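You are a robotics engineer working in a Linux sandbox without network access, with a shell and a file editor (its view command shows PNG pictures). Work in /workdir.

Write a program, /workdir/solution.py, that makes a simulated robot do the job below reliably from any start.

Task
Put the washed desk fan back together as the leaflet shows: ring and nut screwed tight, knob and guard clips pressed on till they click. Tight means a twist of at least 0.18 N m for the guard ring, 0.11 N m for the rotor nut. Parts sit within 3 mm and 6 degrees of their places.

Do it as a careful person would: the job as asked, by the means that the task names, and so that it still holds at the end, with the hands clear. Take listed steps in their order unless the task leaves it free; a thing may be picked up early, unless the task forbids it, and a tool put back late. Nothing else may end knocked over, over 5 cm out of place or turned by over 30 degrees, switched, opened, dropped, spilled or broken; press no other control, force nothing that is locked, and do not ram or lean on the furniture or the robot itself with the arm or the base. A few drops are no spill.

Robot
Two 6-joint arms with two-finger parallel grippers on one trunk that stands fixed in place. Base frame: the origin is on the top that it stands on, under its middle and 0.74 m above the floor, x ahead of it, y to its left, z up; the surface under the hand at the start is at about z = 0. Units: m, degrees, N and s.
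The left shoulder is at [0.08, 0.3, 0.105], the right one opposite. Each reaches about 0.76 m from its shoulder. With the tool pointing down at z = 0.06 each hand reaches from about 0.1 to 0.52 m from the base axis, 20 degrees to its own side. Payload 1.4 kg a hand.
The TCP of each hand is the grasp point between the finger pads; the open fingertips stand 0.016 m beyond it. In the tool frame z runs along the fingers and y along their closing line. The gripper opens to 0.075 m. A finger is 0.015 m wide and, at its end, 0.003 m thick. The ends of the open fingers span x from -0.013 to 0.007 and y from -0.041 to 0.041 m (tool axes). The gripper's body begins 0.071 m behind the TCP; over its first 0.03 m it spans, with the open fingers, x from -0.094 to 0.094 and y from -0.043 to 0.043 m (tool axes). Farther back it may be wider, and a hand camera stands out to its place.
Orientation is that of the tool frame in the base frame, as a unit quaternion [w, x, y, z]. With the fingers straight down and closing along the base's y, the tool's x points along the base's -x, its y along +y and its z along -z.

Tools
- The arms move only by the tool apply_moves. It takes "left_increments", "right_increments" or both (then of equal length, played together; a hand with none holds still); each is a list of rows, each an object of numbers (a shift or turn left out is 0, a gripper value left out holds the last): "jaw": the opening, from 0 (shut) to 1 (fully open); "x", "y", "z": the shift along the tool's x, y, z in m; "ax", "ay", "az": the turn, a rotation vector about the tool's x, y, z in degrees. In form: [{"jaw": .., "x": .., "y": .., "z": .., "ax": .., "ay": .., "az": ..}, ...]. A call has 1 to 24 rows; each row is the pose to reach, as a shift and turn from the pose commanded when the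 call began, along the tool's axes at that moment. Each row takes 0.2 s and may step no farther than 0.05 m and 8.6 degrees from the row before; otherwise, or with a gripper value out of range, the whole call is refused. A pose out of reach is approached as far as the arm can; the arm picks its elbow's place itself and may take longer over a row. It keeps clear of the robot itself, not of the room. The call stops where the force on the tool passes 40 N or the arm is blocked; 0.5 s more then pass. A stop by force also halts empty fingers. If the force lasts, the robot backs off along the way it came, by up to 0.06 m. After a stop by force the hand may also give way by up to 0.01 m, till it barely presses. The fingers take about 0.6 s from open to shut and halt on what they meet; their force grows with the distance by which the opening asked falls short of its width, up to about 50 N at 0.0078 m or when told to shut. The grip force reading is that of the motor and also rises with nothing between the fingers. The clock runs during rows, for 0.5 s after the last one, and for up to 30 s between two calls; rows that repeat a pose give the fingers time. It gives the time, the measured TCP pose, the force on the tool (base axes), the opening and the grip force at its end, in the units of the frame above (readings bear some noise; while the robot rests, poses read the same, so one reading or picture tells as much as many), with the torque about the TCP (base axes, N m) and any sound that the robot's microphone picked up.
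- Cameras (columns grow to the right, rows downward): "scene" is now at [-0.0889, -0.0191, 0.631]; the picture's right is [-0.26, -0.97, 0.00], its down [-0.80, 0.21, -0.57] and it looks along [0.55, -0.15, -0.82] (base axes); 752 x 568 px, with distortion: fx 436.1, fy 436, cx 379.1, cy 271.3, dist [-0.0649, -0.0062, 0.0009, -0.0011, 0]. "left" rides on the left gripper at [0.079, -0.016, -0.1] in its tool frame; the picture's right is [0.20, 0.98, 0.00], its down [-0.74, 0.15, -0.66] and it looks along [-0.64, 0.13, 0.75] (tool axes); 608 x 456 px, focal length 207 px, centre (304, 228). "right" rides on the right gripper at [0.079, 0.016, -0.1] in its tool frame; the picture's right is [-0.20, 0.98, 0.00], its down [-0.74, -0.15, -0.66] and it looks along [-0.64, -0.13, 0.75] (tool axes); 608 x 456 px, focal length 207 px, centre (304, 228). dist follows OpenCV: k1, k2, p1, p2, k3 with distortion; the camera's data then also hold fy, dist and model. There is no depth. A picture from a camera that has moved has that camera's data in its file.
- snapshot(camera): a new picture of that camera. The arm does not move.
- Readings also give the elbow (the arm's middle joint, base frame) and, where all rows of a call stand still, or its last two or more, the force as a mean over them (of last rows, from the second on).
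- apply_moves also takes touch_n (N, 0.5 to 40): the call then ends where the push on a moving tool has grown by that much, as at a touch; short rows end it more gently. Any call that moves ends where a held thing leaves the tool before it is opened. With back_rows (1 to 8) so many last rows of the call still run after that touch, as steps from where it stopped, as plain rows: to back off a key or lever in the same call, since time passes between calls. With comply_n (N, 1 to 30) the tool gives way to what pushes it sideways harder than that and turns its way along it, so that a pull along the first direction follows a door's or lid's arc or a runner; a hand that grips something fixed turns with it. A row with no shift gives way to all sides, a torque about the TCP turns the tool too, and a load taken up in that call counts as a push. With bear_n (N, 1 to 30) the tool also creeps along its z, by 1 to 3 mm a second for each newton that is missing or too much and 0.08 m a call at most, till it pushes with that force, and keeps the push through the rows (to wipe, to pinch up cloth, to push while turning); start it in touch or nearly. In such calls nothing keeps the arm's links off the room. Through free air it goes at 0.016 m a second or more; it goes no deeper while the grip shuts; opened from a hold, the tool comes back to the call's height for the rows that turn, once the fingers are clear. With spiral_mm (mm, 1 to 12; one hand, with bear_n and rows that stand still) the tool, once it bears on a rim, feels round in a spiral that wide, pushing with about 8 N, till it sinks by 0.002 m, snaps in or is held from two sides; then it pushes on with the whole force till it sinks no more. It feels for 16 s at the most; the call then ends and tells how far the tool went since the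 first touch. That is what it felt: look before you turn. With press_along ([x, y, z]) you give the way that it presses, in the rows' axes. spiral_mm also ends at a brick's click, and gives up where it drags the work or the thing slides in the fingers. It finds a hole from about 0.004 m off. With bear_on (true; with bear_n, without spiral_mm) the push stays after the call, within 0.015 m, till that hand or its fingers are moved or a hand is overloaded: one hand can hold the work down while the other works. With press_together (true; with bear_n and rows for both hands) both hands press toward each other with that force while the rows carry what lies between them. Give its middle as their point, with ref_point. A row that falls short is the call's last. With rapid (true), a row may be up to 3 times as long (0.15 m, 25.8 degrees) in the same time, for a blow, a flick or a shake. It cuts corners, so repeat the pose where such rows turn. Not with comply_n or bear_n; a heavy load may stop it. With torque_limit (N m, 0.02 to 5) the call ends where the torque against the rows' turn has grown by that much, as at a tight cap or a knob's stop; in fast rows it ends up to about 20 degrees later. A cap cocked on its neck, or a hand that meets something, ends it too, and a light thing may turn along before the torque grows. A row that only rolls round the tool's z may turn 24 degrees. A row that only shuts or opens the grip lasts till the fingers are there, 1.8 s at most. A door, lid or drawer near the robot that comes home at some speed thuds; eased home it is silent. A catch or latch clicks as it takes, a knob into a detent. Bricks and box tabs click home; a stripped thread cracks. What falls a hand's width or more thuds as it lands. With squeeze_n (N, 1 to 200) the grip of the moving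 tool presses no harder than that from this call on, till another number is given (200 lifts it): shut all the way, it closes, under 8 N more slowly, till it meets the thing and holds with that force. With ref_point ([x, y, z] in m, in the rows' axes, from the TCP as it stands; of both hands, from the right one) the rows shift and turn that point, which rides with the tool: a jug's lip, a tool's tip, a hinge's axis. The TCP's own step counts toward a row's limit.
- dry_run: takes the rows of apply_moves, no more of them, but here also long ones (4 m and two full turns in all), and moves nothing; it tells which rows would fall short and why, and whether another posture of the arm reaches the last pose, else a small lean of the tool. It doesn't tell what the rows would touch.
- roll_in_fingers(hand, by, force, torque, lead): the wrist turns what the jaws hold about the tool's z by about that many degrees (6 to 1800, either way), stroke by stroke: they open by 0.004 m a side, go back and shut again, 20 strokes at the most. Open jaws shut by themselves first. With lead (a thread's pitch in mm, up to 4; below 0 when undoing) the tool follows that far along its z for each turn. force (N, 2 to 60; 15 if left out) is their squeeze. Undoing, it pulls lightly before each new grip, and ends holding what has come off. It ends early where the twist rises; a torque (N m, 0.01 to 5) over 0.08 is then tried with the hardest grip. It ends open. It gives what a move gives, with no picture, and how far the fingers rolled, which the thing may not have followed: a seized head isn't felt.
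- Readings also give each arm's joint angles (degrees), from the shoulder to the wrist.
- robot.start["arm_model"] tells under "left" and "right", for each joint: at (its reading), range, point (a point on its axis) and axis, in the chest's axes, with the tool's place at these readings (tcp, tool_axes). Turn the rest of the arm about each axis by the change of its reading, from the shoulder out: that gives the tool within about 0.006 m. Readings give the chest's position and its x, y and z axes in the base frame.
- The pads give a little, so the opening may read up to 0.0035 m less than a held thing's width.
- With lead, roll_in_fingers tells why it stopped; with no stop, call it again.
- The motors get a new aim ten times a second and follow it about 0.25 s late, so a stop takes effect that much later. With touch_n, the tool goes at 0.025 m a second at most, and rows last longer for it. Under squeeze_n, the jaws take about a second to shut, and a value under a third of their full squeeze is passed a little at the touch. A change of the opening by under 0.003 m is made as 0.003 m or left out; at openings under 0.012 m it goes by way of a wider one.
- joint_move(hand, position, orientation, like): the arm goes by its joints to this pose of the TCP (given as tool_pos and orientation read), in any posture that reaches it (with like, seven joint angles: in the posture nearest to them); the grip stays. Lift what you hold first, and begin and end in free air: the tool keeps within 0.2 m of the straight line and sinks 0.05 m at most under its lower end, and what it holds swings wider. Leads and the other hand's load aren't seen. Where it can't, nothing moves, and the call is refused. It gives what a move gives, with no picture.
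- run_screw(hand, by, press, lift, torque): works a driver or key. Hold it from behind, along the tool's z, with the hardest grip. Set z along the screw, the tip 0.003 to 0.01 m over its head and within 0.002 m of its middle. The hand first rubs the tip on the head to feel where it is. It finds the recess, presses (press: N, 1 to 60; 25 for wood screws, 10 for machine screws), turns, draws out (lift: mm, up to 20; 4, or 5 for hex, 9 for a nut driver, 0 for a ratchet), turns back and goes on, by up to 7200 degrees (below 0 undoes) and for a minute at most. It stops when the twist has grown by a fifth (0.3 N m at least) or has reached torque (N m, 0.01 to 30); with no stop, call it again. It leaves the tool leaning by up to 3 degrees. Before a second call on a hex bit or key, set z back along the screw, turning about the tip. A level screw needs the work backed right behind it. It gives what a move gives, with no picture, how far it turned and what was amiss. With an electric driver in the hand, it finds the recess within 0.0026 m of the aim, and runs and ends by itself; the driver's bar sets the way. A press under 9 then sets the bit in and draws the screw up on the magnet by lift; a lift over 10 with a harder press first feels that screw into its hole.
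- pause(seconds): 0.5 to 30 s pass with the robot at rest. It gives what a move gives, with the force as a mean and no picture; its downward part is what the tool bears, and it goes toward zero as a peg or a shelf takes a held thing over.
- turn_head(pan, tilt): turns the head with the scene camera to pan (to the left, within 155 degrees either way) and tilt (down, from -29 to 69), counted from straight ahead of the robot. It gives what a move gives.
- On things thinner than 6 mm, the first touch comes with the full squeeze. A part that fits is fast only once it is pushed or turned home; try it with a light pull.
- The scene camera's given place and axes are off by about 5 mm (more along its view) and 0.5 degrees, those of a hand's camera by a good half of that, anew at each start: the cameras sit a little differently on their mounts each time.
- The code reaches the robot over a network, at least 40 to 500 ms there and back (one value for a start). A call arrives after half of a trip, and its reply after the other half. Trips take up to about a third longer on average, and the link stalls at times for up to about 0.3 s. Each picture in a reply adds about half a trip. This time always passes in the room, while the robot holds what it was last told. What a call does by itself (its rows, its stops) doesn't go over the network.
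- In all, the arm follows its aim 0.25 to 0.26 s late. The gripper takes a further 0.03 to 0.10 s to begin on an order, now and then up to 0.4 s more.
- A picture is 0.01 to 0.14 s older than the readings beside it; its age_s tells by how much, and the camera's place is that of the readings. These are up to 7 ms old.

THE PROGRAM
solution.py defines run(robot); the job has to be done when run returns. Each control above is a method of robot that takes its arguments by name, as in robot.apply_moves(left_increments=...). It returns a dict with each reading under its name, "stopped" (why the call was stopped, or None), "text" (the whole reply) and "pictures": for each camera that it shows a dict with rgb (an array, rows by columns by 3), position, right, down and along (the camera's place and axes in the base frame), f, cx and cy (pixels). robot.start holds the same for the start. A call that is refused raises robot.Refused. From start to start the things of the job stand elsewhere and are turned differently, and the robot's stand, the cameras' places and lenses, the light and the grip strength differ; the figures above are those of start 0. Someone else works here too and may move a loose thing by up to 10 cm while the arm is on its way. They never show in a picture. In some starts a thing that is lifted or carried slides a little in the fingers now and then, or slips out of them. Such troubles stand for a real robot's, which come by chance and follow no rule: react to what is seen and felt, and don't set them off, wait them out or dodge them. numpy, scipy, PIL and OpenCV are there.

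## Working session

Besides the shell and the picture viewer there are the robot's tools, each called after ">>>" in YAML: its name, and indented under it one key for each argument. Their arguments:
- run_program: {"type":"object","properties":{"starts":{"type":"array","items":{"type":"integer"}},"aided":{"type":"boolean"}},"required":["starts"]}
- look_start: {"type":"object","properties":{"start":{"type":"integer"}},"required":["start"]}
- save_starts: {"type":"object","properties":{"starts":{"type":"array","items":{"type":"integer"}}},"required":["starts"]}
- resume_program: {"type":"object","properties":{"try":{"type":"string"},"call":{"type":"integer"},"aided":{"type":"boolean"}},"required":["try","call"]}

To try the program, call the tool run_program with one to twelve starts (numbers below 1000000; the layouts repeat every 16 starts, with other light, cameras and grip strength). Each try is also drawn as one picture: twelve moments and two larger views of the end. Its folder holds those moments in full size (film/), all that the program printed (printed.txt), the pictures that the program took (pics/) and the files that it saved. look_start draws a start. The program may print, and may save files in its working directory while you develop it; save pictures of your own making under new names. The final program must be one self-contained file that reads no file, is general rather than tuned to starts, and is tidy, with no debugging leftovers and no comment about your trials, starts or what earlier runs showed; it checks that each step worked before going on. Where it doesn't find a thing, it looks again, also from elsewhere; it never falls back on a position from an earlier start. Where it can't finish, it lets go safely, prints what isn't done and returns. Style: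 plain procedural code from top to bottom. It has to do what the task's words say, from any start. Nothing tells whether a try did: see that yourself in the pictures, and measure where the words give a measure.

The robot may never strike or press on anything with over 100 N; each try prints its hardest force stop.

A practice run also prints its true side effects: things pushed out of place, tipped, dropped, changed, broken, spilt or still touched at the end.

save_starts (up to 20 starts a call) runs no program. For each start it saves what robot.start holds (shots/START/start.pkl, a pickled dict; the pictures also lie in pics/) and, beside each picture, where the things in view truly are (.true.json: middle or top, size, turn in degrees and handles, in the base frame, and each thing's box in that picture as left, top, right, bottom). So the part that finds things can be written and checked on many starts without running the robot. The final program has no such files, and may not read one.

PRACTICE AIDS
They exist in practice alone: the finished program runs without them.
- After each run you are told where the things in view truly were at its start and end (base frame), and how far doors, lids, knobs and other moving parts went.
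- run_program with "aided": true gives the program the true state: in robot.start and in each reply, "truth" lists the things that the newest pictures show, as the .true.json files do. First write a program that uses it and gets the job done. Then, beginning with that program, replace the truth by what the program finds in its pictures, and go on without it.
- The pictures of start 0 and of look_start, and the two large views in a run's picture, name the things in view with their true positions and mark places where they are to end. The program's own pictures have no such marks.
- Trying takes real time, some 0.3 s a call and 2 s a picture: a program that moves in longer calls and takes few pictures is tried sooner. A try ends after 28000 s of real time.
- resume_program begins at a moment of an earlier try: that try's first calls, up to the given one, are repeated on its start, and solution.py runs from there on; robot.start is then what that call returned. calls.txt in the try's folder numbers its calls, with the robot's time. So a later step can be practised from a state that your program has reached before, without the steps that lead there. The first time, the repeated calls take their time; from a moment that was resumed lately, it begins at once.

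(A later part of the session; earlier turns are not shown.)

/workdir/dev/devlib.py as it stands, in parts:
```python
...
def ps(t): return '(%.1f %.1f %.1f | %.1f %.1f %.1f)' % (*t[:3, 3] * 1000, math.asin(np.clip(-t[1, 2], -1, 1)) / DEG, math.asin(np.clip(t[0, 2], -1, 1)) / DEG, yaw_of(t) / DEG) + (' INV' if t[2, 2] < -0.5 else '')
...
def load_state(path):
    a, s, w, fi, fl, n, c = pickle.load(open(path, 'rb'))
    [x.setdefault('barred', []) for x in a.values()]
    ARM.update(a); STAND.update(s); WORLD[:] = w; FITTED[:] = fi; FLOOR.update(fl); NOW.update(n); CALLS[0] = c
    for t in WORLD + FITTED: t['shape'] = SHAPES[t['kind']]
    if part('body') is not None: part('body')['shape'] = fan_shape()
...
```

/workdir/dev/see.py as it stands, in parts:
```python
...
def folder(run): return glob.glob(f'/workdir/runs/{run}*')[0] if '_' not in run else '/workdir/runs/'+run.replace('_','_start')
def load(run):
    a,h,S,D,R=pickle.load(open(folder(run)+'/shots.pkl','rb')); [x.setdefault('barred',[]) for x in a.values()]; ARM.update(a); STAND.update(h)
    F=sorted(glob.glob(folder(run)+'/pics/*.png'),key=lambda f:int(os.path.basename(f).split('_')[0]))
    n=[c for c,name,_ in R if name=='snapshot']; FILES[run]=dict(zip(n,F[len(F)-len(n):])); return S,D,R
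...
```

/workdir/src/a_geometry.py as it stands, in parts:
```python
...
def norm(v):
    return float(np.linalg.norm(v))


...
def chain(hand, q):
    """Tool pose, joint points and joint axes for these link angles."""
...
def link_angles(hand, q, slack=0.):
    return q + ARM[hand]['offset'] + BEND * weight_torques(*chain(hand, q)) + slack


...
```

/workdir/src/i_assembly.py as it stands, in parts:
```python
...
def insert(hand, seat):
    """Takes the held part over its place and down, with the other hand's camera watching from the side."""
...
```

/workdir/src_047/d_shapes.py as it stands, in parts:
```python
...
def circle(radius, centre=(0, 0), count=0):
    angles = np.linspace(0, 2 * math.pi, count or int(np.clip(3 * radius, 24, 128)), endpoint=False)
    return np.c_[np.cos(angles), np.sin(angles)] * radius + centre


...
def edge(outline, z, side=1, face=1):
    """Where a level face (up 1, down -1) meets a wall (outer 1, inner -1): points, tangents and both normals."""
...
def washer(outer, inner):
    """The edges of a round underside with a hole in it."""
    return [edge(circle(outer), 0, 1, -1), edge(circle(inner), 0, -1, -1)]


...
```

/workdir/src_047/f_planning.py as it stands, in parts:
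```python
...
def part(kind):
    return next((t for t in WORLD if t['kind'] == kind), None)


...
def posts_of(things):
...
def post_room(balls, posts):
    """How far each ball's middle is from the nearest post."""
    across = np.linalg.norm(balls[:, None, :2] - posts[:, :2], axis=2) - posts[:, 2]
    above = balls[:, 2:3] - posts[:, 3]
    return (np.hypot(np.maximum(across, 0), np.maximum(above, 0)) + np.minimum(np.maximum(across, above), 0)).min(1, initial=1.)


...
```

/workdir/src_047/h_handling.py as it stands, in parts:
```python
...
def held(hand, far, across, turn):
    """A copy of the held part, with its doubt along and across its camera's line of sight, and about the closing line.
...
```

View /workdir/v/a.png

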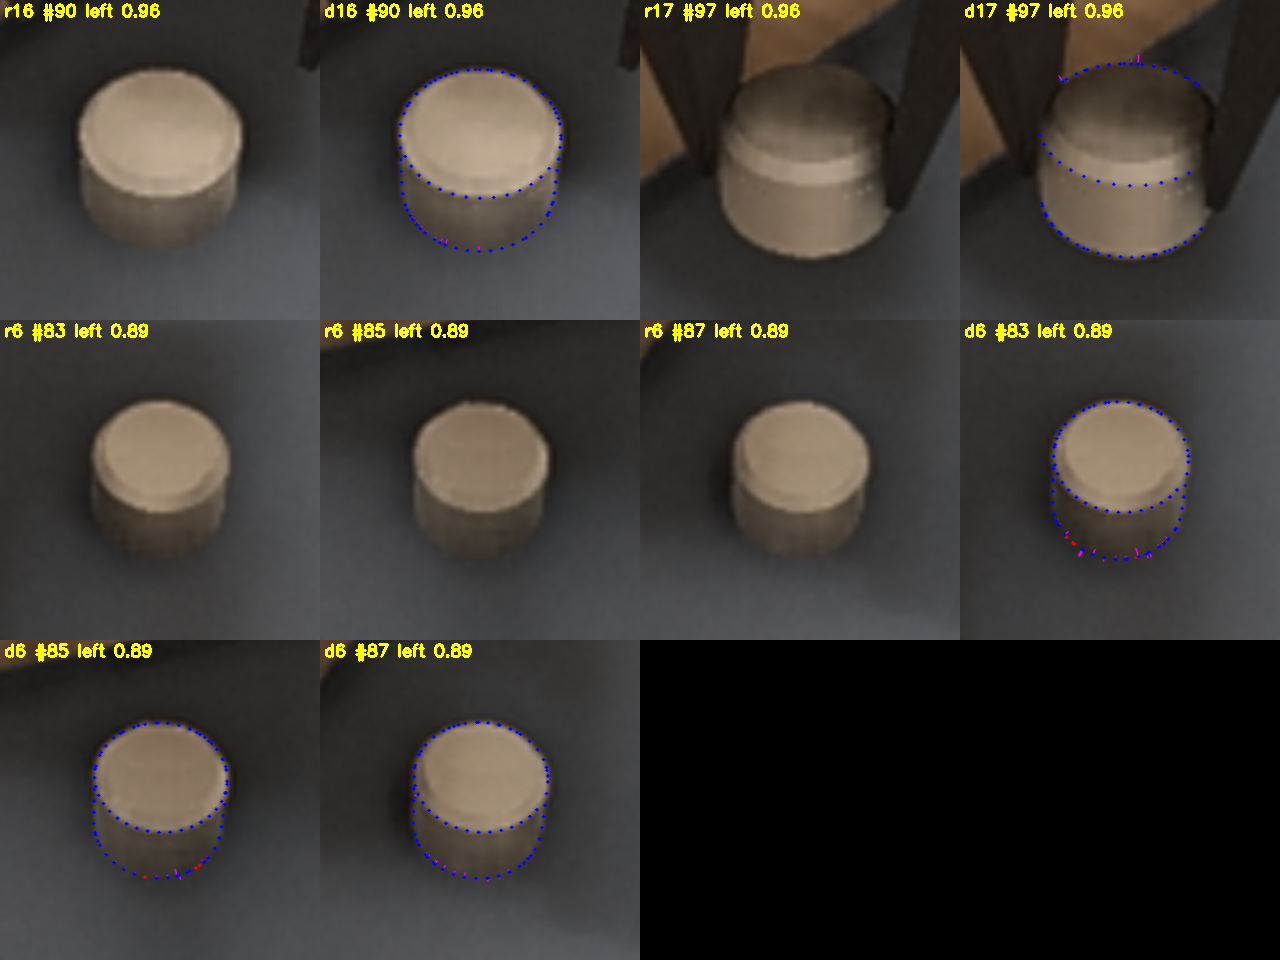

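```bash
cd /workdir && cat dev/brief.py; grep -l "ERR" runs/*/log.txt | tr '\n' ' '; cat > dev/variants.sh <<'EOF'
#!/bin/bash
# variants.sh kinds "runs" srcdir1 srcdir2 ... : replays with each source dir (two at a time), prints a summary
k=$1; r=$2; shift 2
printf "%s\n" "$@" | xargs -P 2 -I{} sh -c "FAN_SRC={} OMP_NUM_THREADS=1 python /workdir/dev/t_meas.py $k $r > {}.out 2>&1"
python - "$@" <<'PY'
import sys,re,numpy as np
T={}
for d in sys.argv[1:]:
    for l in open(d+'.out'):
        m=re.match(r'(\S+)\s+(\d+) (\S+)\s+n\s*(\d+) lost (\d+) \| err mean\s+(\S+)\s+(\S+)\s+(\S+) max (\S+) sd (\S+) tilt\s+(\S+)',l)
        if m: T.setdefault((m[1],m[2],m[3],m[4]),{})[d]=(np.linalg.norm([float(m[i]) for i in (6,7,8)]),float(m[9]),float(m[11]),int(m[5]))
        elif l.strip(): print(d,l[:200].rstrip())
for k,v in T.items():
    if max(x[1] for x in v.values())>2.2: print('%s %4s %-5s n%-2s'%k,*['| %.1f %.1f %2.0f%s'%(*v[d][:3],' L' if v[d][3] else '') if d in v else '| -' for d in sys.argv[1:]])
for d in sys.argv[1:]:
    A=np.array([v[d] for v in T.values() if d in v]); print(d,len(A),'mean err %.2f mean max %.2f tilt %.1f'%tuple(A[:,:3].mean(0)),'over 2.5: %d over 3.5: %d'%((A[:,1]>2.5).sum(),(A[:,1]>3.5).sum()))
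PY
EOF
chmod +x dev/variants.sh; sed -n 1,58p src/d_shapes.py | grep -A8 "^def edge\|^def washer\|^def lathe"
```

```text
import sys,re
rows=[]
for l in sys.stdin:
    m=re.match(r'(\S+) +(\d+) (\S+) +n *(\d+) lost (\d+).*? max (\S+) sd (\S+) tilt +(\S+) .*?w (\S+) .*fan (\S+) l (\S+)',l)
    if m: rows.append((m[3],'%s:%s %s L%s max %s sd %s t%s w%s fan %s'%(m[1][4:],m[2],m[3],m[5],m[6],m[7],m[8],m[9],m[10])))
rows.sort()
for k in range(0,len(rows),2): print('  ||  '.join(r[1] for r in rows[k:k+2]))
runs/045_start156/log.txt runs/045_start157/log.txt runs/045_start158/log.txt runs/045_start159/log.txt runs/045_start167/log.txt runs/045_start170/log.txt runs/047_start160/log.txt runs/047_start161/log.txt runs/047_start162/log.txt runs/047_start172/log.txt runs/047_start173/log.txt runs/047_start175/log.txt def lathe(colour, profile, centre=(0, 0)):
    count = len(circle(max(r for r, _ in profile)))
    return solid(colour, np.vstack([at_height(circle(r, centre, count), z) for r, z in profile]))


def edge(outline, z, side=1, face=1):
    """Where a level face (up 1, down -1) meets a wall (outer 1, inner -1): points, tangents and both normals."""
    points = at_height(outline, z)
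    ahead, behind = np.roll(points, -1, 0) - points, points - np.roll(points, 1, 0)
    straight = np.abs(np.linalg.norm(ahead, axis=1) - np.linalg.norm(behind, axis=1)) < 1e-6
    along = (ahead + behind) / np.linalg.norm(ahead + behind, axis=1)[:, None]
    return np.stack([points, along, side * np.cross(along, UP), np.tile(face * UP, (len(points), 1))], 1)[straight]


def washer(outer, inner):
    """The edges of a round underside with a hole in it."""
    return [edge(circle(outer), 0, 1, -1), edge(circle(inner), 0, -1, -1)]


def hoop(radius, z):
    return edge(circle(radius), z)[:, :2]
```

```bash
cd /workdir && cat > dev/mkv.py <<'EOF'
import shutil, os
def variant(name, base, *edits):
    d='/tmp/'+name; shutil.rmtree(d, ignore_errors=True); shutil.copytree(base if base[0]=='/' else '/tmp/'+base, d)
    for f, old, new in edits:
        f=[x for x in os.listdir(d) if x.startswith(f)][0]; s=open(d+'/'+f).read(); assert s.count(old)==1,(name,f,old,s.count(old)); open(d+'/'+f,'w').write(s.replace(old,new))
EOF
cat > /tmp/mk.py <<'EOF'
import sys; sys.path.insert(0,'/workdir/dev')
from mkv import variant
variant('v0','/workdir/src')
variant('v1','v0',('d_',"(10.5, 16)])], [edge(circle(13.1), 14.1), *washer(13.1, 3.2)],\n                  [","(11, 16)])],\n                  [edge(circle(13.1), 14.1), edge(circle(11), 16), *washer(13.1, 3.2)], ["))
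variant('v2','v1',('i_',"held(hand, 1 * MM, 1 * MM, 1.5 * DEG), dict(fan)","held(hand, 2 * MM, 1 * MM, 1.5 * DEG), dict(fan)"))
variant('v3','v2',('i_',"spans=(2.2, 1.5, 1, 0.7), sways=[RIGID, STEADY])","spans=(3, 2.2, 1.5, 1, 0.7), sways=[RIGID, STEADY])"))
EOF
python /tmp/mk.py; R="045_156 045_157 045_158 045_159 045_167 045_170 047_160 047_161 047_162 047_172 047_173 047_175"; time dev/variants.sh knob "$R" /tmp/v0 /tmp/v1 /tmp/v2 /tmp/v3
```

```text
045_156  135 knob  n4  | 1.8 3.5  1 | 2.1 3.4  1 | 2.2 3.4  1 | 2.2 3.4  1
045_158   93 knob  n4  | 3.0 3.7  1 | 2.6 3.8  1 | 1.3 2.8  1 | 1.8 3.5  1
045_170   97 knob  n7  | 1.9 2.4  1 | 2.2 2.9  1 | 2.2 2.8  1 | 2.2 2.8  1
047_161   95 knob  n40 | 4.5 6.7 11 | 2.7 3.7  4 | 2.5 3.6  2 | 2.5 3.6  3
047_162   97 knob  n4  | 1.5 2.7  1 | 1.5 2.6  1 | 1.8 2.7  1 | 1.7 2.7  1
047_172   98 knob  n8  | 4.1 4.8  4 | 3.2 3.7  2 | 3.4 3.9  2 | 3.4 4.2  2
047_175   97 knob  n6  | 1.0 2.4  3 | 1.1 2.4  1 | 1.1 2.5  1 | 1.1 2.4  1
/tmp/v0 12 mean err 1.77 mean max 2.64 tilt 2.2 over 2.5: 5 over 3.5: 3
/tmp/v1 12 mean err 1.60 mean max 2.38 tilt 1.3 over 2.5: 6 over 3.5: 3
/tmp/v2 12 mean err 1.51 mean max 2.32 tilt 1.2 over 2.5: 6 over 3.5: 2
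/tmp/v3 12 mean err 1.54 mean max 2.39 tilt 1.2 over 2.5: 6 over 3.5: 2
real	3m35.187s
user	6m52.586s
sys	0m3.472s
```

```bash
cd /workdir && FAN_SRC=/tmp/v2 V=1 DRAW=320 N=4 COLS=4 python dev/t_meas.py knob 047_172:98 047_161:95 045_156:135 | cut -c1-120 | head -16; python - <<'EOF'
from PIL import Image
im=Image.open('/workdir/v/a.png'); print(im.size)
EOF
```

```text
047_172   98 knob  n 8 lost 0 | err mean  1.8 -2.6  1.2 max 3.9 sd 0.5 tilt  2 (old max 4.7 sd 0.5) | f 0.69 w 0.52/0.58
    105 [ 1.9 -2.7  1.6] tilt 1 f 0.82 w 0.68 fan 0.68 l 0.58
    112 [ 1.6 -2.6  1. ] tilt -2 f 0.78 w 0.58 fan 0.63 l 0.52
    115 [ 2.  -2.5  1.5] tilt -1 f 0.75 w 0.52 fan 0.61 l 0.52
    118 [ 1.6 -2.   1.2] tilt 0 f 0.73 w 0.57 fan 0.64 l 0.53
    121 [ 1.2 -2.7  0.5] tilt 1 f 0.73 w 0.63 fan 0.65 l 0.53
    124 [ 2.2 -3.   1.4] tilt 1 f 0.75 w 0.55 fan 0.64 l 0.54
    130 [ 1.9 -2.8  0.9] tilt -1 f 0.77 w 0.58 fan 0.64 l 0.53
    133 [ 1.8 -2.3  1.3] tilt 1 f 0.69 w 0.59 fan 0.65 l 0.55
047_161   95 knob  n40 lost 0 | err mean  1.6 -1.5  1.2 max 3.6 sd 0.8 tilt  2 (old max 6.7 sd 1.5) | f 0.77 w 0.40/0.61
    103 [ 0.9 -0.2  0.1] tilt 1 f 0.89 w 0.78 fan 0.63 l 0.48
    110 [ 2.6 -0.8  1.8] tilt 1 f 0.81 w 0.56 fan 0.68 l 0.46
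    116 [ 1.8 -1.8  1.1] tilt -1 f 0.81 w 0.53 fan 0.67 l 0.51
    119 [ 1.2 -1.4  1.6] tilt -1 f 0.86 w 0.67 fan 0.66 l 0.49
    122 [ 1.3 -2.3  1.8] tilt -2 f 0.81 w 0.54 fan 0.69 l 0.54
    125 [ 1.6 -2.4  1.8] tilt -2 f 0.80 w 0.51 fan 0.68 l 0.54
(1280, 960)
```

View /workdir/v/a.png

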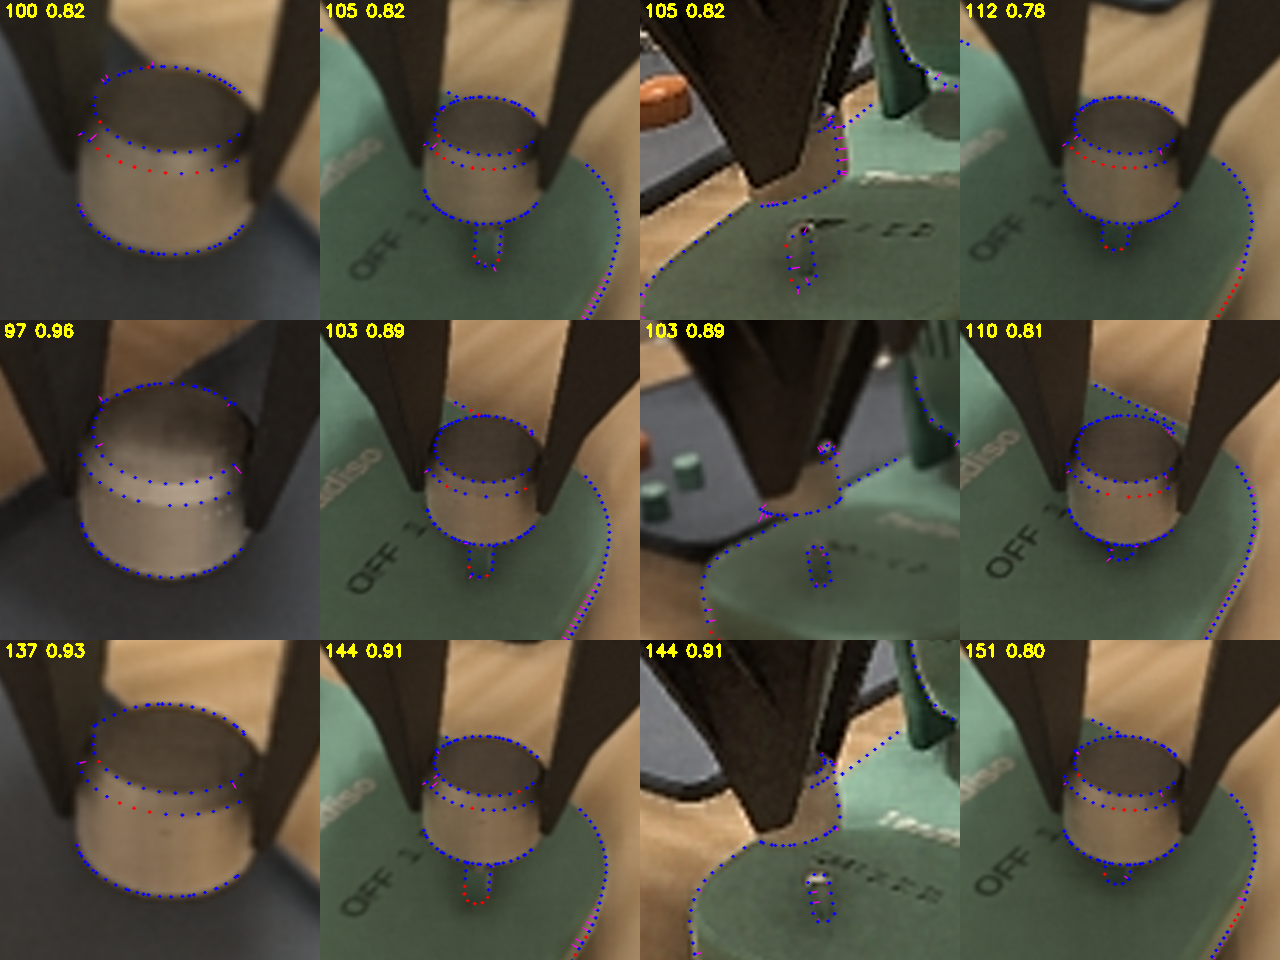

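```bash
cd /workdir && cp /tmp/v2/d_shapes.py /tmp/v2/i_assembly.py src/ && diff -rq /tmp/v2 src; cat > /tmp/mk.py <<'EOF'
import sys; sys.path.insert(0,'/workdir/dev')
from mkv import variant
variant('v4','v2',('d_',"[edge(circle(7.1), 13.5), *washer","[edge(circle(7.1), 13.5), edge(circle(5.4), 15), *washer"))
EOF
python /tmp/mk.py; R="045_158 045_167 047_161 047_162 047_172 047_173 047_175"; sed 's/-P 2/-P 1/' dev/variants.sh > /tmp/variants1.sh; (nice -n 15 bash /tmp/variants1.sh clip "$R" /tmp/v0 /tmp/v2 /tmp/v4 > /tmp/clipvar.txt 2>&1 &) ; sleep 1; echo started
```

```text
started
```

>>> run_program:
  starts: [176,163,164,165,166,168,169,171]
  aided: true

```text
start 176: the program ran to its end; ended at 2257 s after 989 calls; force stops 0; side effects: none; picture: runs/048_start176/film.png
truly, at the start (base frame, m): desk fan body middle [0.319, -0.182, 0.084], turned 177.0 degrees; rear guard middle [0.379, 0.214, 0.036], turned -5.0 degrees; fan rotor middle [0.254, -0.429, 0.02], turned -55.0 degrees; front guard middle [0.397, -0.582, 0.029], turned -90.0 degrees; speed knob middle [0.16, 0.234, 0.008], turned -177.0 degrees; guard ring middle [0.454, -0.006, 0.011], turned 166.0 degrees; rotor nut middle [0.217, 0.205, 0.015], turned 7.0 degrees; guard clip middle [0.19, -0.029, 0.013], turned -86.0 degrees; guard clip middle [0.263, -0.015, 0.013], turned 134.0 degrees; guard clip middle [0.434, -0.431, 0.013], turned 179.0 degrees; guard clip middle [0.284, -0.596, 0.013], turned 58.0 degrees; daisy t-shirt middle [0.282, 0.437, 0.044], its own corners (two of the hem, then the upper outer ends) [[0.29, 0.343, 0.003], [0.264, 0.447, 0.002], [0.411, 0.356, 0.012], [0.223, 0.368, 0.001]], the middle of its top edge [0.314, 0.547, 0.005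], 12% lying open; right fan tray middle [0.335, -0.515, 0.006], turned -90.0 degrees; left fan tray middle [0.335, 0.125, 0.006], turned -90.0 degrees
truly, at the end (base frame, m): desk fan body middle [0.272, -0.163, 0.084], turned 157.0 degrees; rear guard middle [0.259, -0.195, 0.136], turned -23.0 degrees; fan rotor middle [0.259, -0.195, 0.141], turned -25.0 degrees; front guard middle [0.258, -0.194, 0.177], turned -23.0 degrees; speed knob middle [0.302, -0.092, 0.03], turned 114.0 degrees; guard ring middle [0.258, -0.195, 0.115], turned 143.0 degrees; rotor nut middle [0.258, -0.195, 0.166], turned -84.0 degrees; guard clip middle [0.221, -0.101, 0.165], turned 12.0 degrees; guard clip middle [0.352, -0.157, 0.165], turned 120.0 degrees; guard clip middle [0.297, -0.288, 0.165], turned 140.0 degrees; guard clip middle [0.284, -0.596, 0.013], turned 58.0 degrees; daisy t-shirt middle [0.282, 0.437, 0.044], its own corners (two of the hem, then the upper outer ends) [[0.29, 0.343, 0.003], [0.264, 0.447, 0.002], [0.411, 0.356, 0.012], [0.223, 0.368, 0.001]], the middle of its top edge [0.314, 0.547, 0.005], 12% lying open; right fan tray middle [0.335, -0.515, 0.006], turned -90.0 degrees; left fan tray middle [0.335, 0.125, 0.006], turned -90.0 degrees
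Setback: no way to the ring.
Setback: no way to the ring.
Setback: cannot get a good grip on the clip.
Setback: cannot get a good grip on the clip.
Setback: cannot get a good grip on the clip.
Setback: cannot get a good grip on the clip.
Setback: cannot get a good grip on the clip.
Setback: cannot get a good grip on the clip.
Setback: cannot get a good grip on the clip.
Not done: mount clip

start 163: the program ran to its end; ended at 1826 s after 800 calls; force stops 0; side effects: none; picture: runs/048_start163/film.png
truly, at the start (base frame, m): desk fan body middle [0.422, -0.052, 0.084], turned -90.0 degrees; rear guard middle [0.376, 0.378, 0.036], turned -179.0 degrees; fan rotor middle [0.304, -0.279, 0.02], turned -55.0 degrees; front guard middle [0.447, -0.432, 0.029], turned -90.0 degrees; speed knob middle [0.245, 0.217, 0.013], turned -8.0 degrees; guard ring middle [0.475, 0.165, 0.011], turned -90.0 degrees; rotor nut middle [0.407, 0.185, 0.015], turned -52.0 degrees; guard clip middle [0.202, 0.264, 0.007], turned 85.0 degrees; guard clip middle [0.329, 0.165, 0.013], turned 155.0 degrees; guard clip middle [0.464, -0.311, 0.013], turned 121.0 degrees; guard clip middle [0.327, -0.431, 0.013], turned -129.0 degrees; left fan tray middle [0.385, 0.275, 0.006], turned -90.0 degrees; right fan tray middle [0.385, -0.365, 0.006], turned -90.0 degrees; daisy t-shirt middle [0.332, 0.587, 0.044], its own corners (two of the hem, then the upper outer ends) [[0.34, 0.493, 0.003], [0.314, 0.597, 0.002], [0.461, 0.506, 0.012], [0.273, 0.518, 0.001]], the middle of its top edge [0.364, 0.697, 0.005], 12% lying open; desk fan leaflet middle [0.647, -0.045, 0.133], turned -90.0 degrees
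truly, at the end (base frame, m): desk fan body middle [0.235, -0.004, 0.084], turned -97.0 degrees; rear guard middle [0.269, -0.008, 0.136], turned 173.0 degrees; fan rotor middle [0.269, -0.008, 0.141], turned -10.0 degrees; front guard middle [0.269, -0.008, 0.177], turned -7.0 degrees; speed knob middle [0.158, 0.006, 0.03], turned -89.0 degrees; guard ring middle [0.269, -0.008, 0.115], turned -131.0 degrees; rotor nut middle [0.269, -0.008, 0.166], turned -94.0 degrees; guard clip middle [0.207, 0.072, 0.165], turned 112.0 degrees; guard clip middle [0.189, -0.07, 0.165], turned -175.0 degrees; guard clip middle [0.349, 0.054, 0.165], turned 170.0 degrees; guard clip middle [0.331, -0.088, 0.165], turned -1.0 degrees; daisy t-shirt middle [0.332, 0.587, 0.044], its own corners (two of the hem, then the upper outer ends) [[0.34, 0.493, 0.003], [0.314, 0.597, 0.002], [0.461, 0.506, 0.012], [0.273, 0.518, 0.001]], the middle of its top edge [0.364, 0.697, 0.005], 12% lying open; right fan tray middle [0.385, -0.365, 0.006], turned -90.0 degrees; left fan tray middle [0.385, 0.275, 0.006], turned -90.0 degrees
The fan is put together.

start 164: the program ran to its end; ended at 1523 s after 794 calls; force stops 0; side effects: none; picture: runs/048_start164/film.png
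truly, at the start (base frame, m): desk fan body middle [0.391, 0.175, 0.084], turned 87.0 degrees; rear guard middle [0.42, 0.571, 0.036], turned 18.0 degrees; fan rotor middle [0.304, -0.079, 0.02], turned -55.0 degrees; front guard middle [0.447, -0.232, 0.029], turned -90.0 degrees; speed knob middle [0.27, 0.328, 0.013], turned 0.0 degrees; guard ring middle [0.451, 0.375, 0.011], turned -16.0 degrees; rotor nut middle [0.344, 0.414, 0.015], turned -117.0 degrees; guard clip middle [0.245, 0.544, 0.013], turned -123.0 degrees; guard clip middle [0.304, 0.321, 0.013], turned 86.0 degrees; guard clip middle [0.211, -0.231, 0.008], turned -179.0 degrees; guard clip middle [0.517, -0.113, 0.013], turned 96.0 degrees; right fan tray middle [0.385, -0.165, 0.006], turned -90.0 degrees; left fan tray middle [0.385, 0.475, 0.006], turned -90.0 degrees; desk fan leaflet middle [0.647, 0.155, 0.133], turned -90.0 degrees
truly, at the end (base frame, m): desk fan body middle [0.292, 0.148, 0.084], turned 85.0 degrees; rear guard middle [0.259, 0.151, 0.136], turned -5.0 degrees; fan rotor middle [0.258, 0.151, 0.141], turned -8.0 degrees; front guard middle [0.259, 0.151, 0.177], turned -5.0 degrees; speed knob middle [0.37, 0.141, 0.03], turned -19.0 degrees; guard ring middle [0.258, 0.151, 0.115], turned -74.0 degrees; rotor nut middle [0.258, 0.151, 0.166], turned -177.0 degrees; guard clip middle [0.323, 0.073, 0.165], turned 153.0 degrees; guard clip middle [0.194, 0.228, 0.165], turned 132.0 degrees; guard clip middle [0.181, 0.086, 0.165], turned -108.0 degrees; guard clip middle [0.336, 0.216, 0.165], turned -111.0 degrees; left fan tray middle [0.385, 0.475, 0.006], turned -90.0 degrees; right fan tray middle [0.385, -0.165, 0.006], turned -90.0 degrees; daisy t-shirt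 middle [0.332, 0.787, 0.044], its own corners (two of the hem, then the upper outer ends) [[0.34, 0.693, 0.003], [0.314, 0.797, 0.002], [0.461, 0.706, 0.012], [0.273, 0.718, 0.001]], the middle of its top edge [0.364, 0.897, 0.005], 12% lying open
Setback: the clip does not click.
The fan is put together.

start 165: the program ran to its end; ended at 1572 s after 743 calls; force stops 0; side effects: none; picture: runs/048_start165/film.png
truly, at the start (base frame, m): desk fan body middle [0.412, 0.202, 0.084], turned -83.0 degrees; rear guard middle [0.443, 0.537, 0.036], turned -90.0 degrees; fan rotor middle [0.304, -0.079, 0.02], turned -55.0 degrees; front guard middle [0.447, -0.232, 0.029], turned -90.0 degrees; speed knob middle [0.268, 0.444, 0.013], turned -163.0 degrees; guard ring middle [0.477, 0.337, 0.011], turned -118.0 degrees; rotor nut middle [0.415, 0.358, 0.015], turned -86.0 degrees; guard clip middle [0.368, 0.385, 0.013], turned 19.0 degrees; guard clip middle [0.306, 0.355, 0.013], turned 169.0 degrees; guard clip middle [0.458, -0.09, 0.013], turned -23.0 degrees; guard clip middle [0.245, -0.217, 0.013], turned 23.0 degrees; right fan tray middle [0.385, -0.165, 0.006], turned -90.0 degrees; left fan tray middle [0.385, 0.475, 0.006], turned -90.0 degrees; desk fan leaflet middle [0.647, 0.155, 0.133], turned -90.0 degrees
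truly, at the end (base frame, m): desk fan body middle [0.231, 0.149, 0.084], turned -85.0 degrees; rear guard middle [0.265, 0.152, 0.136], turned -175.0 degrees; fan rotor middle [0.265, 0.152, 0.141], turned 2.0 degrees; front guard middle [0.265, 0.151, 0.177], turned 5.0 degrees; speed knob middle [0.154, 0.142, 0.03], turned 137.0 degrees; guard ring middle [0.265, 0.152, 0.115], turned 145.0 degrees; rotor nut middle [0.265, 0.152, 0.166], turned -133.0 degrees; guard clip middle [0.189, 0.217, 0.165], turned -36.0 degrees; guard clip middle [0.342, 0.086, 0.165], turned 116.0 degrees; guard clip middle [0.331, 0.228, 0.165], turned 69.0 degrees; guard clip middle [0.2, 0.075, 0.165], turned 105.0 degrees; left fan tray middle [0.385, 0.475, 0.006], turned -90.0 degrees; right fan tray middle [0.385, -0.165, 0.006], turned -90.0 degrees; daisy t-shirt middle [0.332, 0.787, 0.044], its own corners (two of the hem, then the upper outer ends) [[0.34, 0.693, 0.003], [0.314, 0.797, 0.002], [0.461, 0.706, 0.012], [0.273, 0.718, 0.001]], the middle of its top edge [0.364, 0.897, 0.005], 12% lying open
Setback: the clip has been moved.
The fan is put together.

start 166: the program ran to its end; ended at 1543 s after 773 calls; force stops 0; side effects: none; picture: runs/048_start166/film.png
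truly, at the start (base frame, m): desk fan body middle [0.42, -0.087, 0.084], turned 90.0 degrees; rear guard middle [0.398, 0.289, 0.036], turned -91.0 degrees; fan rotor middle [0.304, -0.379, 0.02], turned -55.0 degrees; front guard middle [0.447, -0.532, 0.029], turned -90.0 degrees; speed knob middle [0.447, 0.155, 0.013], turned 129.0 degrees; guard ring middle [0.433, 0.078, 0.011], turned 33.0 degrees; rotor nut middle [0.512, 0.136, 0.015], turned -95.0 degrees; guard clip middle [0.332, 0.166, 0.013], turned -81.0 degrees; guard clip middle [0.253, 0.218, 0.013], turned 56.0 degrees; guard clip middle [0.238, -0.608, 0.013], turned -178.0 degrees; guard clip middle [0.279, -0.548, 0.013], turned 7.0 degrees; left fan tray middle [0.385, 0.175, 0.006], turned -90.0 degrees; right fan tray middle [0.385, -0.465, 0.006], turned -90.0 degrees; daisy t-shirt middle [0.332, 0.487, 0.044], its own corners (two of the hem, then the upper outer ends) [[0.34, 0.393, 0.003], [0.314, 0.497, 0.002], [0.461, 0.406, 0.012], [0.273, 0.418, 0.001]], the middle of its top edge [0.364, 0.597, 0.005], 12% lying open; desk fan leaflet middle [0.648, -0.164, 0.133], turned -90.0 degrees
truly, at the end (base frame, m): desk fan body middle [0.276, -0.077, 0.084], turned 89.0 degrees; rear guard middle [0.241, -0.076, 0.136], turned 178.0 degrees; fan rotor middle [0.242, -0.076, 0.141], turned -4.0 degrees; front guard middle [0.241, -0.076, 0.177], turned -1.0 degrees; guard ring middle [0.242, -0.076, 0.115], turned -9.0 degrees; rotor nut middle [0.242, -0.076, 0.166], turned -136.0 degrees; guard clip middle [0.168, -0.146, 0.165], turned -104.0 degrees; guard clip middle [0.172, -0.003, 0.165], turned -40.0 degrees; guard clip middle [0.311, -0.149, 0.165], turned -172.0 degrees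; guard clip middle [0.315, -0.006, 0.165], turned 104.0 degrees; daisy t-shirt middle [0.332, 0.487, 0.044], its own corners (two of the hem, then the upper outer ends) [[0.34, 0.393, 0.003], [0.314, 0.497, 0.002], [0.461, 0.406, 0.012], [0.273, 0.418, 0.001]], the middle of its top edge [0.364, 0.597, 0.005], 12% lying open; right fan tray middle [0.385, -0.465, 0.006], turned -90.0 degrees; left fan tray middle [0.385, 0.175, 0.006], turned -90.0 degrees
Setback: the clip has been moved.
The fan is put together.

start 168: the program ran to its end; ended at 1673 s after 810 calls; force stops 0; side effects: none; picture: runs/048_start168/film.png
truly, at the start (base frame, m): desk fan body middle [0.364, -0.055, 0.084], turned -95.0 degrees; rear guard middle [0.429, 0.293, 0.036], turned 109.0 degrees; fan rotor middle [0.254, -0.329, 0.02], turned -55.0 degrees; front guard middle [0.397, -0.482, 0.029], turned -90.0 degrees; speed knob middle [0.227, 0.215, 0.013], turned -168.0 degrees; guard ring middle [0.392, 0.124, 0.011], turned 171.0 degrees; rotor nut middle [0.272, 0.222, 0.015], turned 80.0 degrees; guard clip middle [0.329, 0.154, 0.013], turned 82.0 degrees; guard clip middle [0.198, 0.108, 0.013], turned -157.0 degrees; guard clip middle [0.271, -0.564, 0.013], turned 148.0 degrees; guard clip middle [0.225, -0.594, 0.008], turned 138.0 degrees; left fan tray middle [0.335, 0.225, 0.006], turned -90.0 degrees; right fan tray middle [0.335, -0.415, 0.006], turned -90.0 degrees; daisy t-shirt middle [0.282, 0.537, 0.044], its own corners (two of the hem, then the upper outer ends) [[0.29, 0.443, 0.003], [0.264, 0.547, 0.002], [0.411, 0.456, 0.012], [0.223, 0.468, 0.001]], the middle of its top edge [0.314, 0.647, 0.005], 12% lying open; desk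 fan leaflet middle [0.597, -0.095, 0.133], turned -90.0 degrees
truly, at the end (base frame, m): desk fan body middle [0.242, -0.032, 0.084], turned -97.0 degrees; rear guard middle [0.276, -0.036, 0.136], turned 82.0 degrees; fan rotor middle [0.276, -0.036, 0.141], turned -11.0 degrees; front guard middle [0.276, -0.036, 0.177], turned -8.0 degrees; speed knob middle [0.165, -0.023, 0.03], turned 104.0 degrees; guard ring middle [0.276, -0.036, 0.115], turned 94.0 degrees; rotor nut middle [0.276, -0.036, 0.166], turned 46.0 degrees; guard clip middle [0.195, -0.097, 0.165], turned -8.0 degrees; guard clip middle [0.215, 0.045, 0.165], turned -86.0 degrees; guard clip middle [0.337, -0.117, 0.165], turned 17.0 degrees; guard clip middle [0.357, 0.025, 0.165], turned -90.0 degrees; right fan tray middle [0.335, -0.415, 0.006], turned -90.0 degrees; left fan tray middle [0.335, 0.225, 0.006], turned -90.0 degrees
Setback: the clip does not click.
The fan is put together.

start 169: the program ran to its end; ended at 1561 s after 804 calls; force stops 0; side effects: none; picture: runs/048_start169/film.png
truly, at the start (base frame, m): desk fan body middle [0.409, -0.045, 0.084], turned -81.0 degrees; rear guard middle [0.371, 0.378, 0.036], turned 87.0 degrees; fan rotor middle [0.304, -0.279, 0.02], turned -55.0 degrees; front guard middle [0.447, -0.432, 0.029], turned -90.0 degrees; speed knob middle [0.238, 0.224, 0.013], turned 77.0 degrees; guard ring middle [0.5, 0.086, 0.006], turned -31.0 degrees; rotor nut middle [0.4, 0.18, 0.015], turned 170.0 degrees; guard clip middle [0.213, 0.339, 0.013], turned -178.0 degrees; guard clip middle [0.244, 0.281, 0.013], turned 8.0 degrees; guard clip middle [0.504, -0.287, 0.013], turned 3.0 degrees; guard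 clip middle [0.301, -0.494, 0.013], turned -70.0 degrees; left fan tray middle [0.357, 0.294, 0.006], turned -83.0 degrees; right fan tray middle [0.385, -0.365, 0.006], turned -90.0 degrees; daisy t-shirt middle [0.332, 0.587, 0.044], its own corners (two of the hem, then the upper outer ends) [[0.34, 0.493, 0.003], [0.314, 0.597, 0.002], [0.461, 0.506, 0.012], [0.273, 0.518, 0.001]], the middle of its top edge [0.364, 0.697, 0.005], 12% lying open; desk fan leaflet middle [0.647, -0.045, 0.133], turned -90.0 degrees
truly, at the end (base frame, m): desk fan body middle [0.236, -0.006, 0.084], turned -87.0 degrees; rear guard middle [0.27, -0.004, 0.136], turned 4.0 degrees; fan rotor middle [0.27, -0.004, 0.141], turned 3.0 degrees; front guard middle [0.271, -0.004, 0.177], turned 4.0 degrees; speed knob middle [0.159, -0.01, 0.03], turned -7.0 degrees; guard ring middle [0.27, -0.004, 0.115], turned -69.0 degrees; rotor nut middle [0.27, -0.004, 0.166], turned 137.0 degrees; guard clip middle [0.194, 0.063, 0.165], turned -163.0 degrees; guard clip middle [0.204, -0.08, 0.165], turned -39.0 degrees; guard clip middle [0.346, -0.07, 0.165], turned 98.0 degrees; guard clip middle [0.337, 0.072, 0.165], turned 19.0 degrees; daisy t-shirt middle [0.332, 0.587, 0.044], its own corners (two of the hem, then the upper outer ends) [[0.34, 0.493, 0.003], [0.314, 0.597, 0.002], [0.461, 0.506, 0.012], [0.273, 0.518, 0.001]], the middle of its top edge [0.364, 0.697, 0.005], 12% lying open; right fan tray middle [0.385, -0.365, 0.006], turned -90.0 degrees; left fan tray middle [0.357, 0.294, 0.006], turned -83.0 degrees
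The fan is put together.

start 171: the program ran to its end; ended at 2178 s after 1099 calls; force stops 0; side effects: none; picture: runs/048_start171/film.png
truly, at the start (base frame, m): desk fan body middle [0.394, -0.112, 0.084], turned 72.0 degrees; rear guard middle [0.383, 0.27, 0.036], turned -85.0 degrees; fan rotor middle [0.304, -0.379, 0.02], turned -55.0 degrees; front guard middle [0.447, -0.532, 0.029], turned -90.0 degrees; speed knob middle [0.509, 0.153, 0.013], turned -125.0 degrees; guard ring middle [0.483, 0.068, 0.011], turned -39.0 degrees; rotor nut middle [0.442, 0.137, 0.015], turned 177.0 degrees; guard clip middle [0.237, 0.274, 0.013], turned 167.0 degrees; guard clip middle [0.384, 0.156, 0.013], turned -125.0 degrees; guard clip middle [0.214, -0.502, 0.008], turned -4.0 degrees; guard clip middle [0.318, -0.553, 0.013], turned 32.0 degrees; left fan tray middle [0.374, 0.185, 0.006], turned -86.0 degrees; right fan tray middle [0.385, -0.465, 0.006], turned -90.0 degrees; daisy t-shirt middle [0.332, 0.487, 0.044], its own corners (two of the hem, then the upper outer ends) [[0.34, 0.393, 0.003], [0.314, 0.497, 0.002], [0.461, 0.406, 0.012], [0.273, 0.418, 0.001]], the middle of its top edge [0.364, 0.597, 0.005], 12% lying open; desk fan leaflet middle [0.647, -0.145, 0.133], turned -90.0 degrees
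truly, at the end (base frame, m): desk fan body middle [0.287, -0.076, 0.084], turned 97.0 degrees; rear guard middle [0.253, -0.08, 0.136], turned -173.0 degrees; fan rotor middle [0.253, -0.08, 0.141], turned 2.0 degrees; front guard middle [0.253, -0.08, 0.177], turned 7.0 degrees; speed knob middle [0.364, -0.067, 0.03], turned -160.0 degrees; guard ring middle [0.253, -0.08, 0.115], turned -76.0 degrees; rotor nut middle [0.253, -0.08, 0.166], turned 134.0 degrees; guard clip middle [0.173, -0.018, 0.165], turned -163.0 degrees; guard clip middle [0.315, 0.0, 0.165], turned -172.0 degrees; guard clip middle [0.191, -0.159, 0.165], turned 48.0 degrees; guard clip middle [0.333, -0.142, 0.165], turned 42.0 degrees; daisy t-shirt middle [0.332, 0.487, 0.044], its own corners (two of the hem, then the upper outer ends) [[0.34, 0.393, 0.003], [0.314, 0.497, 0.002], [0.461, 0.406, 0.012], [0.273, 0.418, 0.001]], the middle of its top edge [0.364, 0.597, 0.005], 12% lying open; right fan tray middle [0.385, -0.465, 0.006], turned -90.0 degrees; left fan tray middle [0.374, 0.185, 0.006], turned -86.0 degrees
Setback: the clip does not click.
Setback: the clip does not click.
Setback: the clip does not click.
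Setback: the clip has been moved.
Setback: the clip does not click.
The fan is put together.
```

```bash
cd /workdir; cp -r src src_048; cat /tmp/clipvar.txt; grep -A12 "===== mount knob" runs/048_start166/log.txt | cut -c1-150 | tail -4; grep -B3 -m1 "===== mount rear" runs/048_start166/log.txt | cut -c1-170; echo; grep -n "TROUBLE" runs/048_start176/log.txt | head -4; grep -A14 "===== mount ring" runs/048_start176/log.txt | cut -c1-170; echo; tac runs/048_start176/log.txt | grep -B22 -m1 "===== mount clip" | tac | cut -c1-170
```

```text
045_158  726 clip  n6  | 1.6 2.3  7 | 1.2 3.4  5 | 1.4 3.3  6
045_158  787 clip  n5  | 1.9 2.5  1 | 2.0 2.5  1 | 2.0 2.6  1
045_158  842 clip  n3  | 0.9 1.7  1 | 1.2 2.2  1 | 1.2 2.3  1
045_167  637 clip  n5  | 1.8 6.1 12 | 1.2 1.9  1 | 1.2 1.9  1
047_161  686 clip  n4  | 2.1 3.4 14 | 1.9 3.2 14 | 1.6 1.9  1
047_161  735 clip  n3  | 2.8 3.4  4 | 2.5 2.9  1 | 2.6 3.2  1
047_161  773 clip  n5  | 3.0 3.3  8 | 3.1 3.8 13 | 3.2 4.1  9
047_161  815 clip  n3  | 2.9 3.3  1 | 3.0 3.6  1 | 2.9 3.4  1
047_172  614 clip  n5  | 1.9 2.9  3 | 1.7 2.3  1 | 1.9 3.2  1
047_172  667 clip  n4  | 1.7 6.8  8 | 1.7 6.9  7 | 0.5 1.0  4
047_173  571 clip  n4  | 2.2 2.6  6 | 2.1 2.6  4 | 2.2 2.6  4
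047_173  615 clip  n3  | 2.1 2.6  6 | 1.8 2.4  1 | 1.8 2.4  1
/tmp/v0 28 mean err 1.50 mean max 2.29 tilt 3.5 over 2.5: 9 over 3.5: 2
/tmp/v2 28 mean err 1.45 mean max 2.20 tilt 2.9 over 2.5: 7 over 3.5: 3
/tmp/v4 28 mean err 1.46 mean max 2.03 tilt 2.2 over 2.5: 7 over 3.5: 1
[109 204]   load knob f0.75 dgrip [-0.1  0.   0.4  0.   0.5 -0. ] rel (113.4 0.2 36.0 | 0.8 0.7 -39.5) w0.65 fan f0.85 l0.82 ERR 0.5 0.0 -1.0 tilt 1 d
[110 208]   dip 9.0 True [-3.7, 3.8, -0.1]
[112 208]   load knob f0.79 dgrip [ 0.2 -0.1 -0.5  0.1 -0.4 -0. ] rel (112.4 -0.0 29.2 | 1.0 1.0 -39.5) w0.61 fan f0.91 l0.85 ERR 0.6 -0.1 0.2 tilt 1 
[113 211]   press 3 6 True [-0.5, -2.2, 2.4] z 44.0
[118 215]   >> apply_moves None heard: snap
[118 217]   press 18 21 True [-0.2, -1.3, 18.6] z 38.6
[119 218]   press 21 0 True [-4.4, 5.9, -1.5] z 43.1
[122 223] ===== mount rear guard

69:[204 421] TROUBLE no way to the ring
84:[234 486] TROUBLE no way to the ring
357:[835 1734] TROUBLE cannot get a good grip on the clip
391:[860 1816] TROUBLE cannot get a good grip on the clip
[196 397] ===== mount ring
[196 397] CK ('ring',) cpu 63
[198 404]   >> apply_moves None the right upper arm leant on something, up to 15 N
[200 410]   >> apply_moves stopped in row 4 (right hand): the arm was blocked (upper arm on something outside); the commanded pose is now the measured one the right upper
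[200 412] no travel right (452.3 -26.2 96.1 | -17.0 2.2 82.5) INV
[202 415]   rim at 34
[202 415] examine right ring (452.5 -6.5 5.0 | -0.5 0.7 -5.9) f0.96 T(454 -6 5 | tilt 0 yaw 166) d127
[202 415] choose right ring merit 1.00 tilt 15 aside 7 -1 pinch [0.   0.   9.92]
[204 419]   >> apply_moves stopped in row 6 (right hand): the arm was blocked (upper arm on something outside); the commanded pose is now the measured one the right upper
[204 421] no travel right (450.7 -8.3 59.5 | -10.6 10.7 45.5) INV
[204 421] TROUBLE no way to the ring
[204 421] take failed f0.96 gap 56.0 d127
[205 421]   >> apply_moves None the right upper arm leant on something, up to 6 N
[206 422]   >> apply_moves None the right upper arm leant on something, up to 4 N
[209 426]   >> apply_moves stopped in row 6 (right hand): the arm was blocked (upper arm on something outside); the commanded pose is now the measured one the right upper

[827 1708] ===== mount clip
[827 1708] CK ('clip',) cpu 204
[834 1727] examine right clip (282.1 -596.2 7.4 | -0.4 -0.5 3.3) f0.97 T(284 -596 5 | tilt 0 yaw 58) d489
[834 1727] choose right clip none
[835 1734] choose left clip none
[835 1734] hand_across right (282.1 -596.2 7.4 | -0.4 -0.5 3.3)
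[835 1734] choose right clip merit 0.96 tilt 17 aside -4 -4 pinch [-0.    0.   11.42]
[835 1734] choose left clip none
[835 1734] choose right clip none
[835 1734] choose right clip merit 0.94 tilt 13 aside -4 -5 pinch [-0.    0.   11.12]
[835 1734] choose left clip none
[835 1734] choose right clip none
[835 1734] choose right clip merit 0.94 tilt 17 aside -4 -7 pinch [-0.    0.   11.42]
[835 1734] choose left clip none
[835 1734] choose right clip none
[835 1734] choose right clip merit 0.93 tilt 17 aside -4 5 pinch [-0.    0.   11.42]
[835 1734] choose left clip none
[835 1734] choose right clip none
[835 1734] choose right clip merit 0.93 tilt 17 aside -4 -8 pinch [-0.    0.   11.42]
[835 1734] choose left clip none
[835 1734] choose right clip none
[835 1734] choose right clip merit 0.92 tilt 17 aside -4 1 pinch [-0.    0.   11.42]
[835 1734] choose left clip none
```

```bash
cd /workdir && cp /tmp/v4/d_shapes.py src/ && diff -rq /tmp/v4 src; cat > /tmp/t.py <<'EOF'
import sys; sys.path.insert(0,'/workdir/dev')
from see import *
import devlib, glob
run='048_176'; S,D,R=load(run); load_state(folder(run)+'/ck_196.pkl')
fan=part('body'); print(ps(fan['pose']))
posts=posts_of([fan])[1:]
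for c,n,r in R:
    if 197<=c<=210 and 'right_joint angles' in r and n=='apply_moves':
        q=np.radians(r['right_joint angles'])[JOINTS]; tool,P,_=chain('right',link_angles('right',q))
        L=np.linspace(P[1],P[2],11); d=post_room(np.c_[L,np.zeros(11)],posts); k=d.argmin()
        F=np.linspace(P[2],P[3],11); e=post_room(np.c_[F,np.zeros(11)],posts)
        print(c,np.degrees(q).round(),'upper min %.0f at %d'%(d.min()*1e3,k),(L[k]*1e3).round(),'fore %.0f at %d'%(e.min()*1e3,e.argmin()), r['stopped'] and r['stopped'][:20])
EOF
python /tmp/t.py; python dev/see.py 048_176 2 640 $(python - <<'EOF'
import pickle,sys
sys.path.insert(0,'/workdir/dev')
a,h,S,D,R=pickle.load(open('/workdir/runs/048_start176/shots.pkl','rb'))
print(*[k for k,v in S.items() if v['name']=='scene' and 200<k<240][:2])
EOF
); grep -c "leant" runs/04[5-8]*/log.txt | grep -v ":0"
```

```text
(258.6 -194.5 0.1 | 0.0 0.2 67.0)
197 [-42. -28. 122.  67.  52. -66.] upper min 112 at 0 [  75. -313.  105.] fore 225 at 4 None
198 [ 40.  43.  48.  73. 103.  46.] upper min 36 at 4 [ 131. -241.  182.] fore 136 at 0 None
200 [ 39.  43.  47.  73. 101.  41.] upper min 36 at 4 [ 131. -241.  182.] fore 137 at 0 stopped in row 4 (ri
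201 [37. 39. 57. 63. 91. -0.] upper min 41 at 4 [ 129. -247.  186.] fore 147 at 1 None
203 [37. 39. 57. 64. 90. -1.] upper min 41 at 4 [ 130. -247.  186.] fore 147 at 1 None
204 [37. 43. 54. 62. 88. -7.] upper min 34 at 4 [ 133. -244.  182.] fore 134 at 0 stopped in row 6 (ri
205 [37. 43. 54. 62. 88. -7.] upper min 34 at 4 [ 133. -244.  182.] fore 134 at 0 None
206 [37. 43. 54. 62. 88. -7.] upper min 34 at 4 [ 133. -244.  182.] fore 134 at 0 None
207 [37. 43. 54. 62. 88. -7.] upper min 34 at 4 [ 133. -244.  182.] fore 134 at 0 None
208 [37. 43. 54. 62. 88. -7.] upper min 34 at 4 [ 133. -244.  182.] fore 134 at 0 None
209 [37. 43. 43. 71. 88. -7.] upper min 34 at 4 [ 133. -244.  182.] fore 134 at 0 stopped in row 6 (ri
210 [-61. -25.  91.  82.  90.  -3.] upper min 116 at 2 [  59. -298.  153.] fore 230 at 0 None
runs/045_start157/log.txt:9
runs/047_start160/log.txt:3
runs/048_start176/log.txt:24
```

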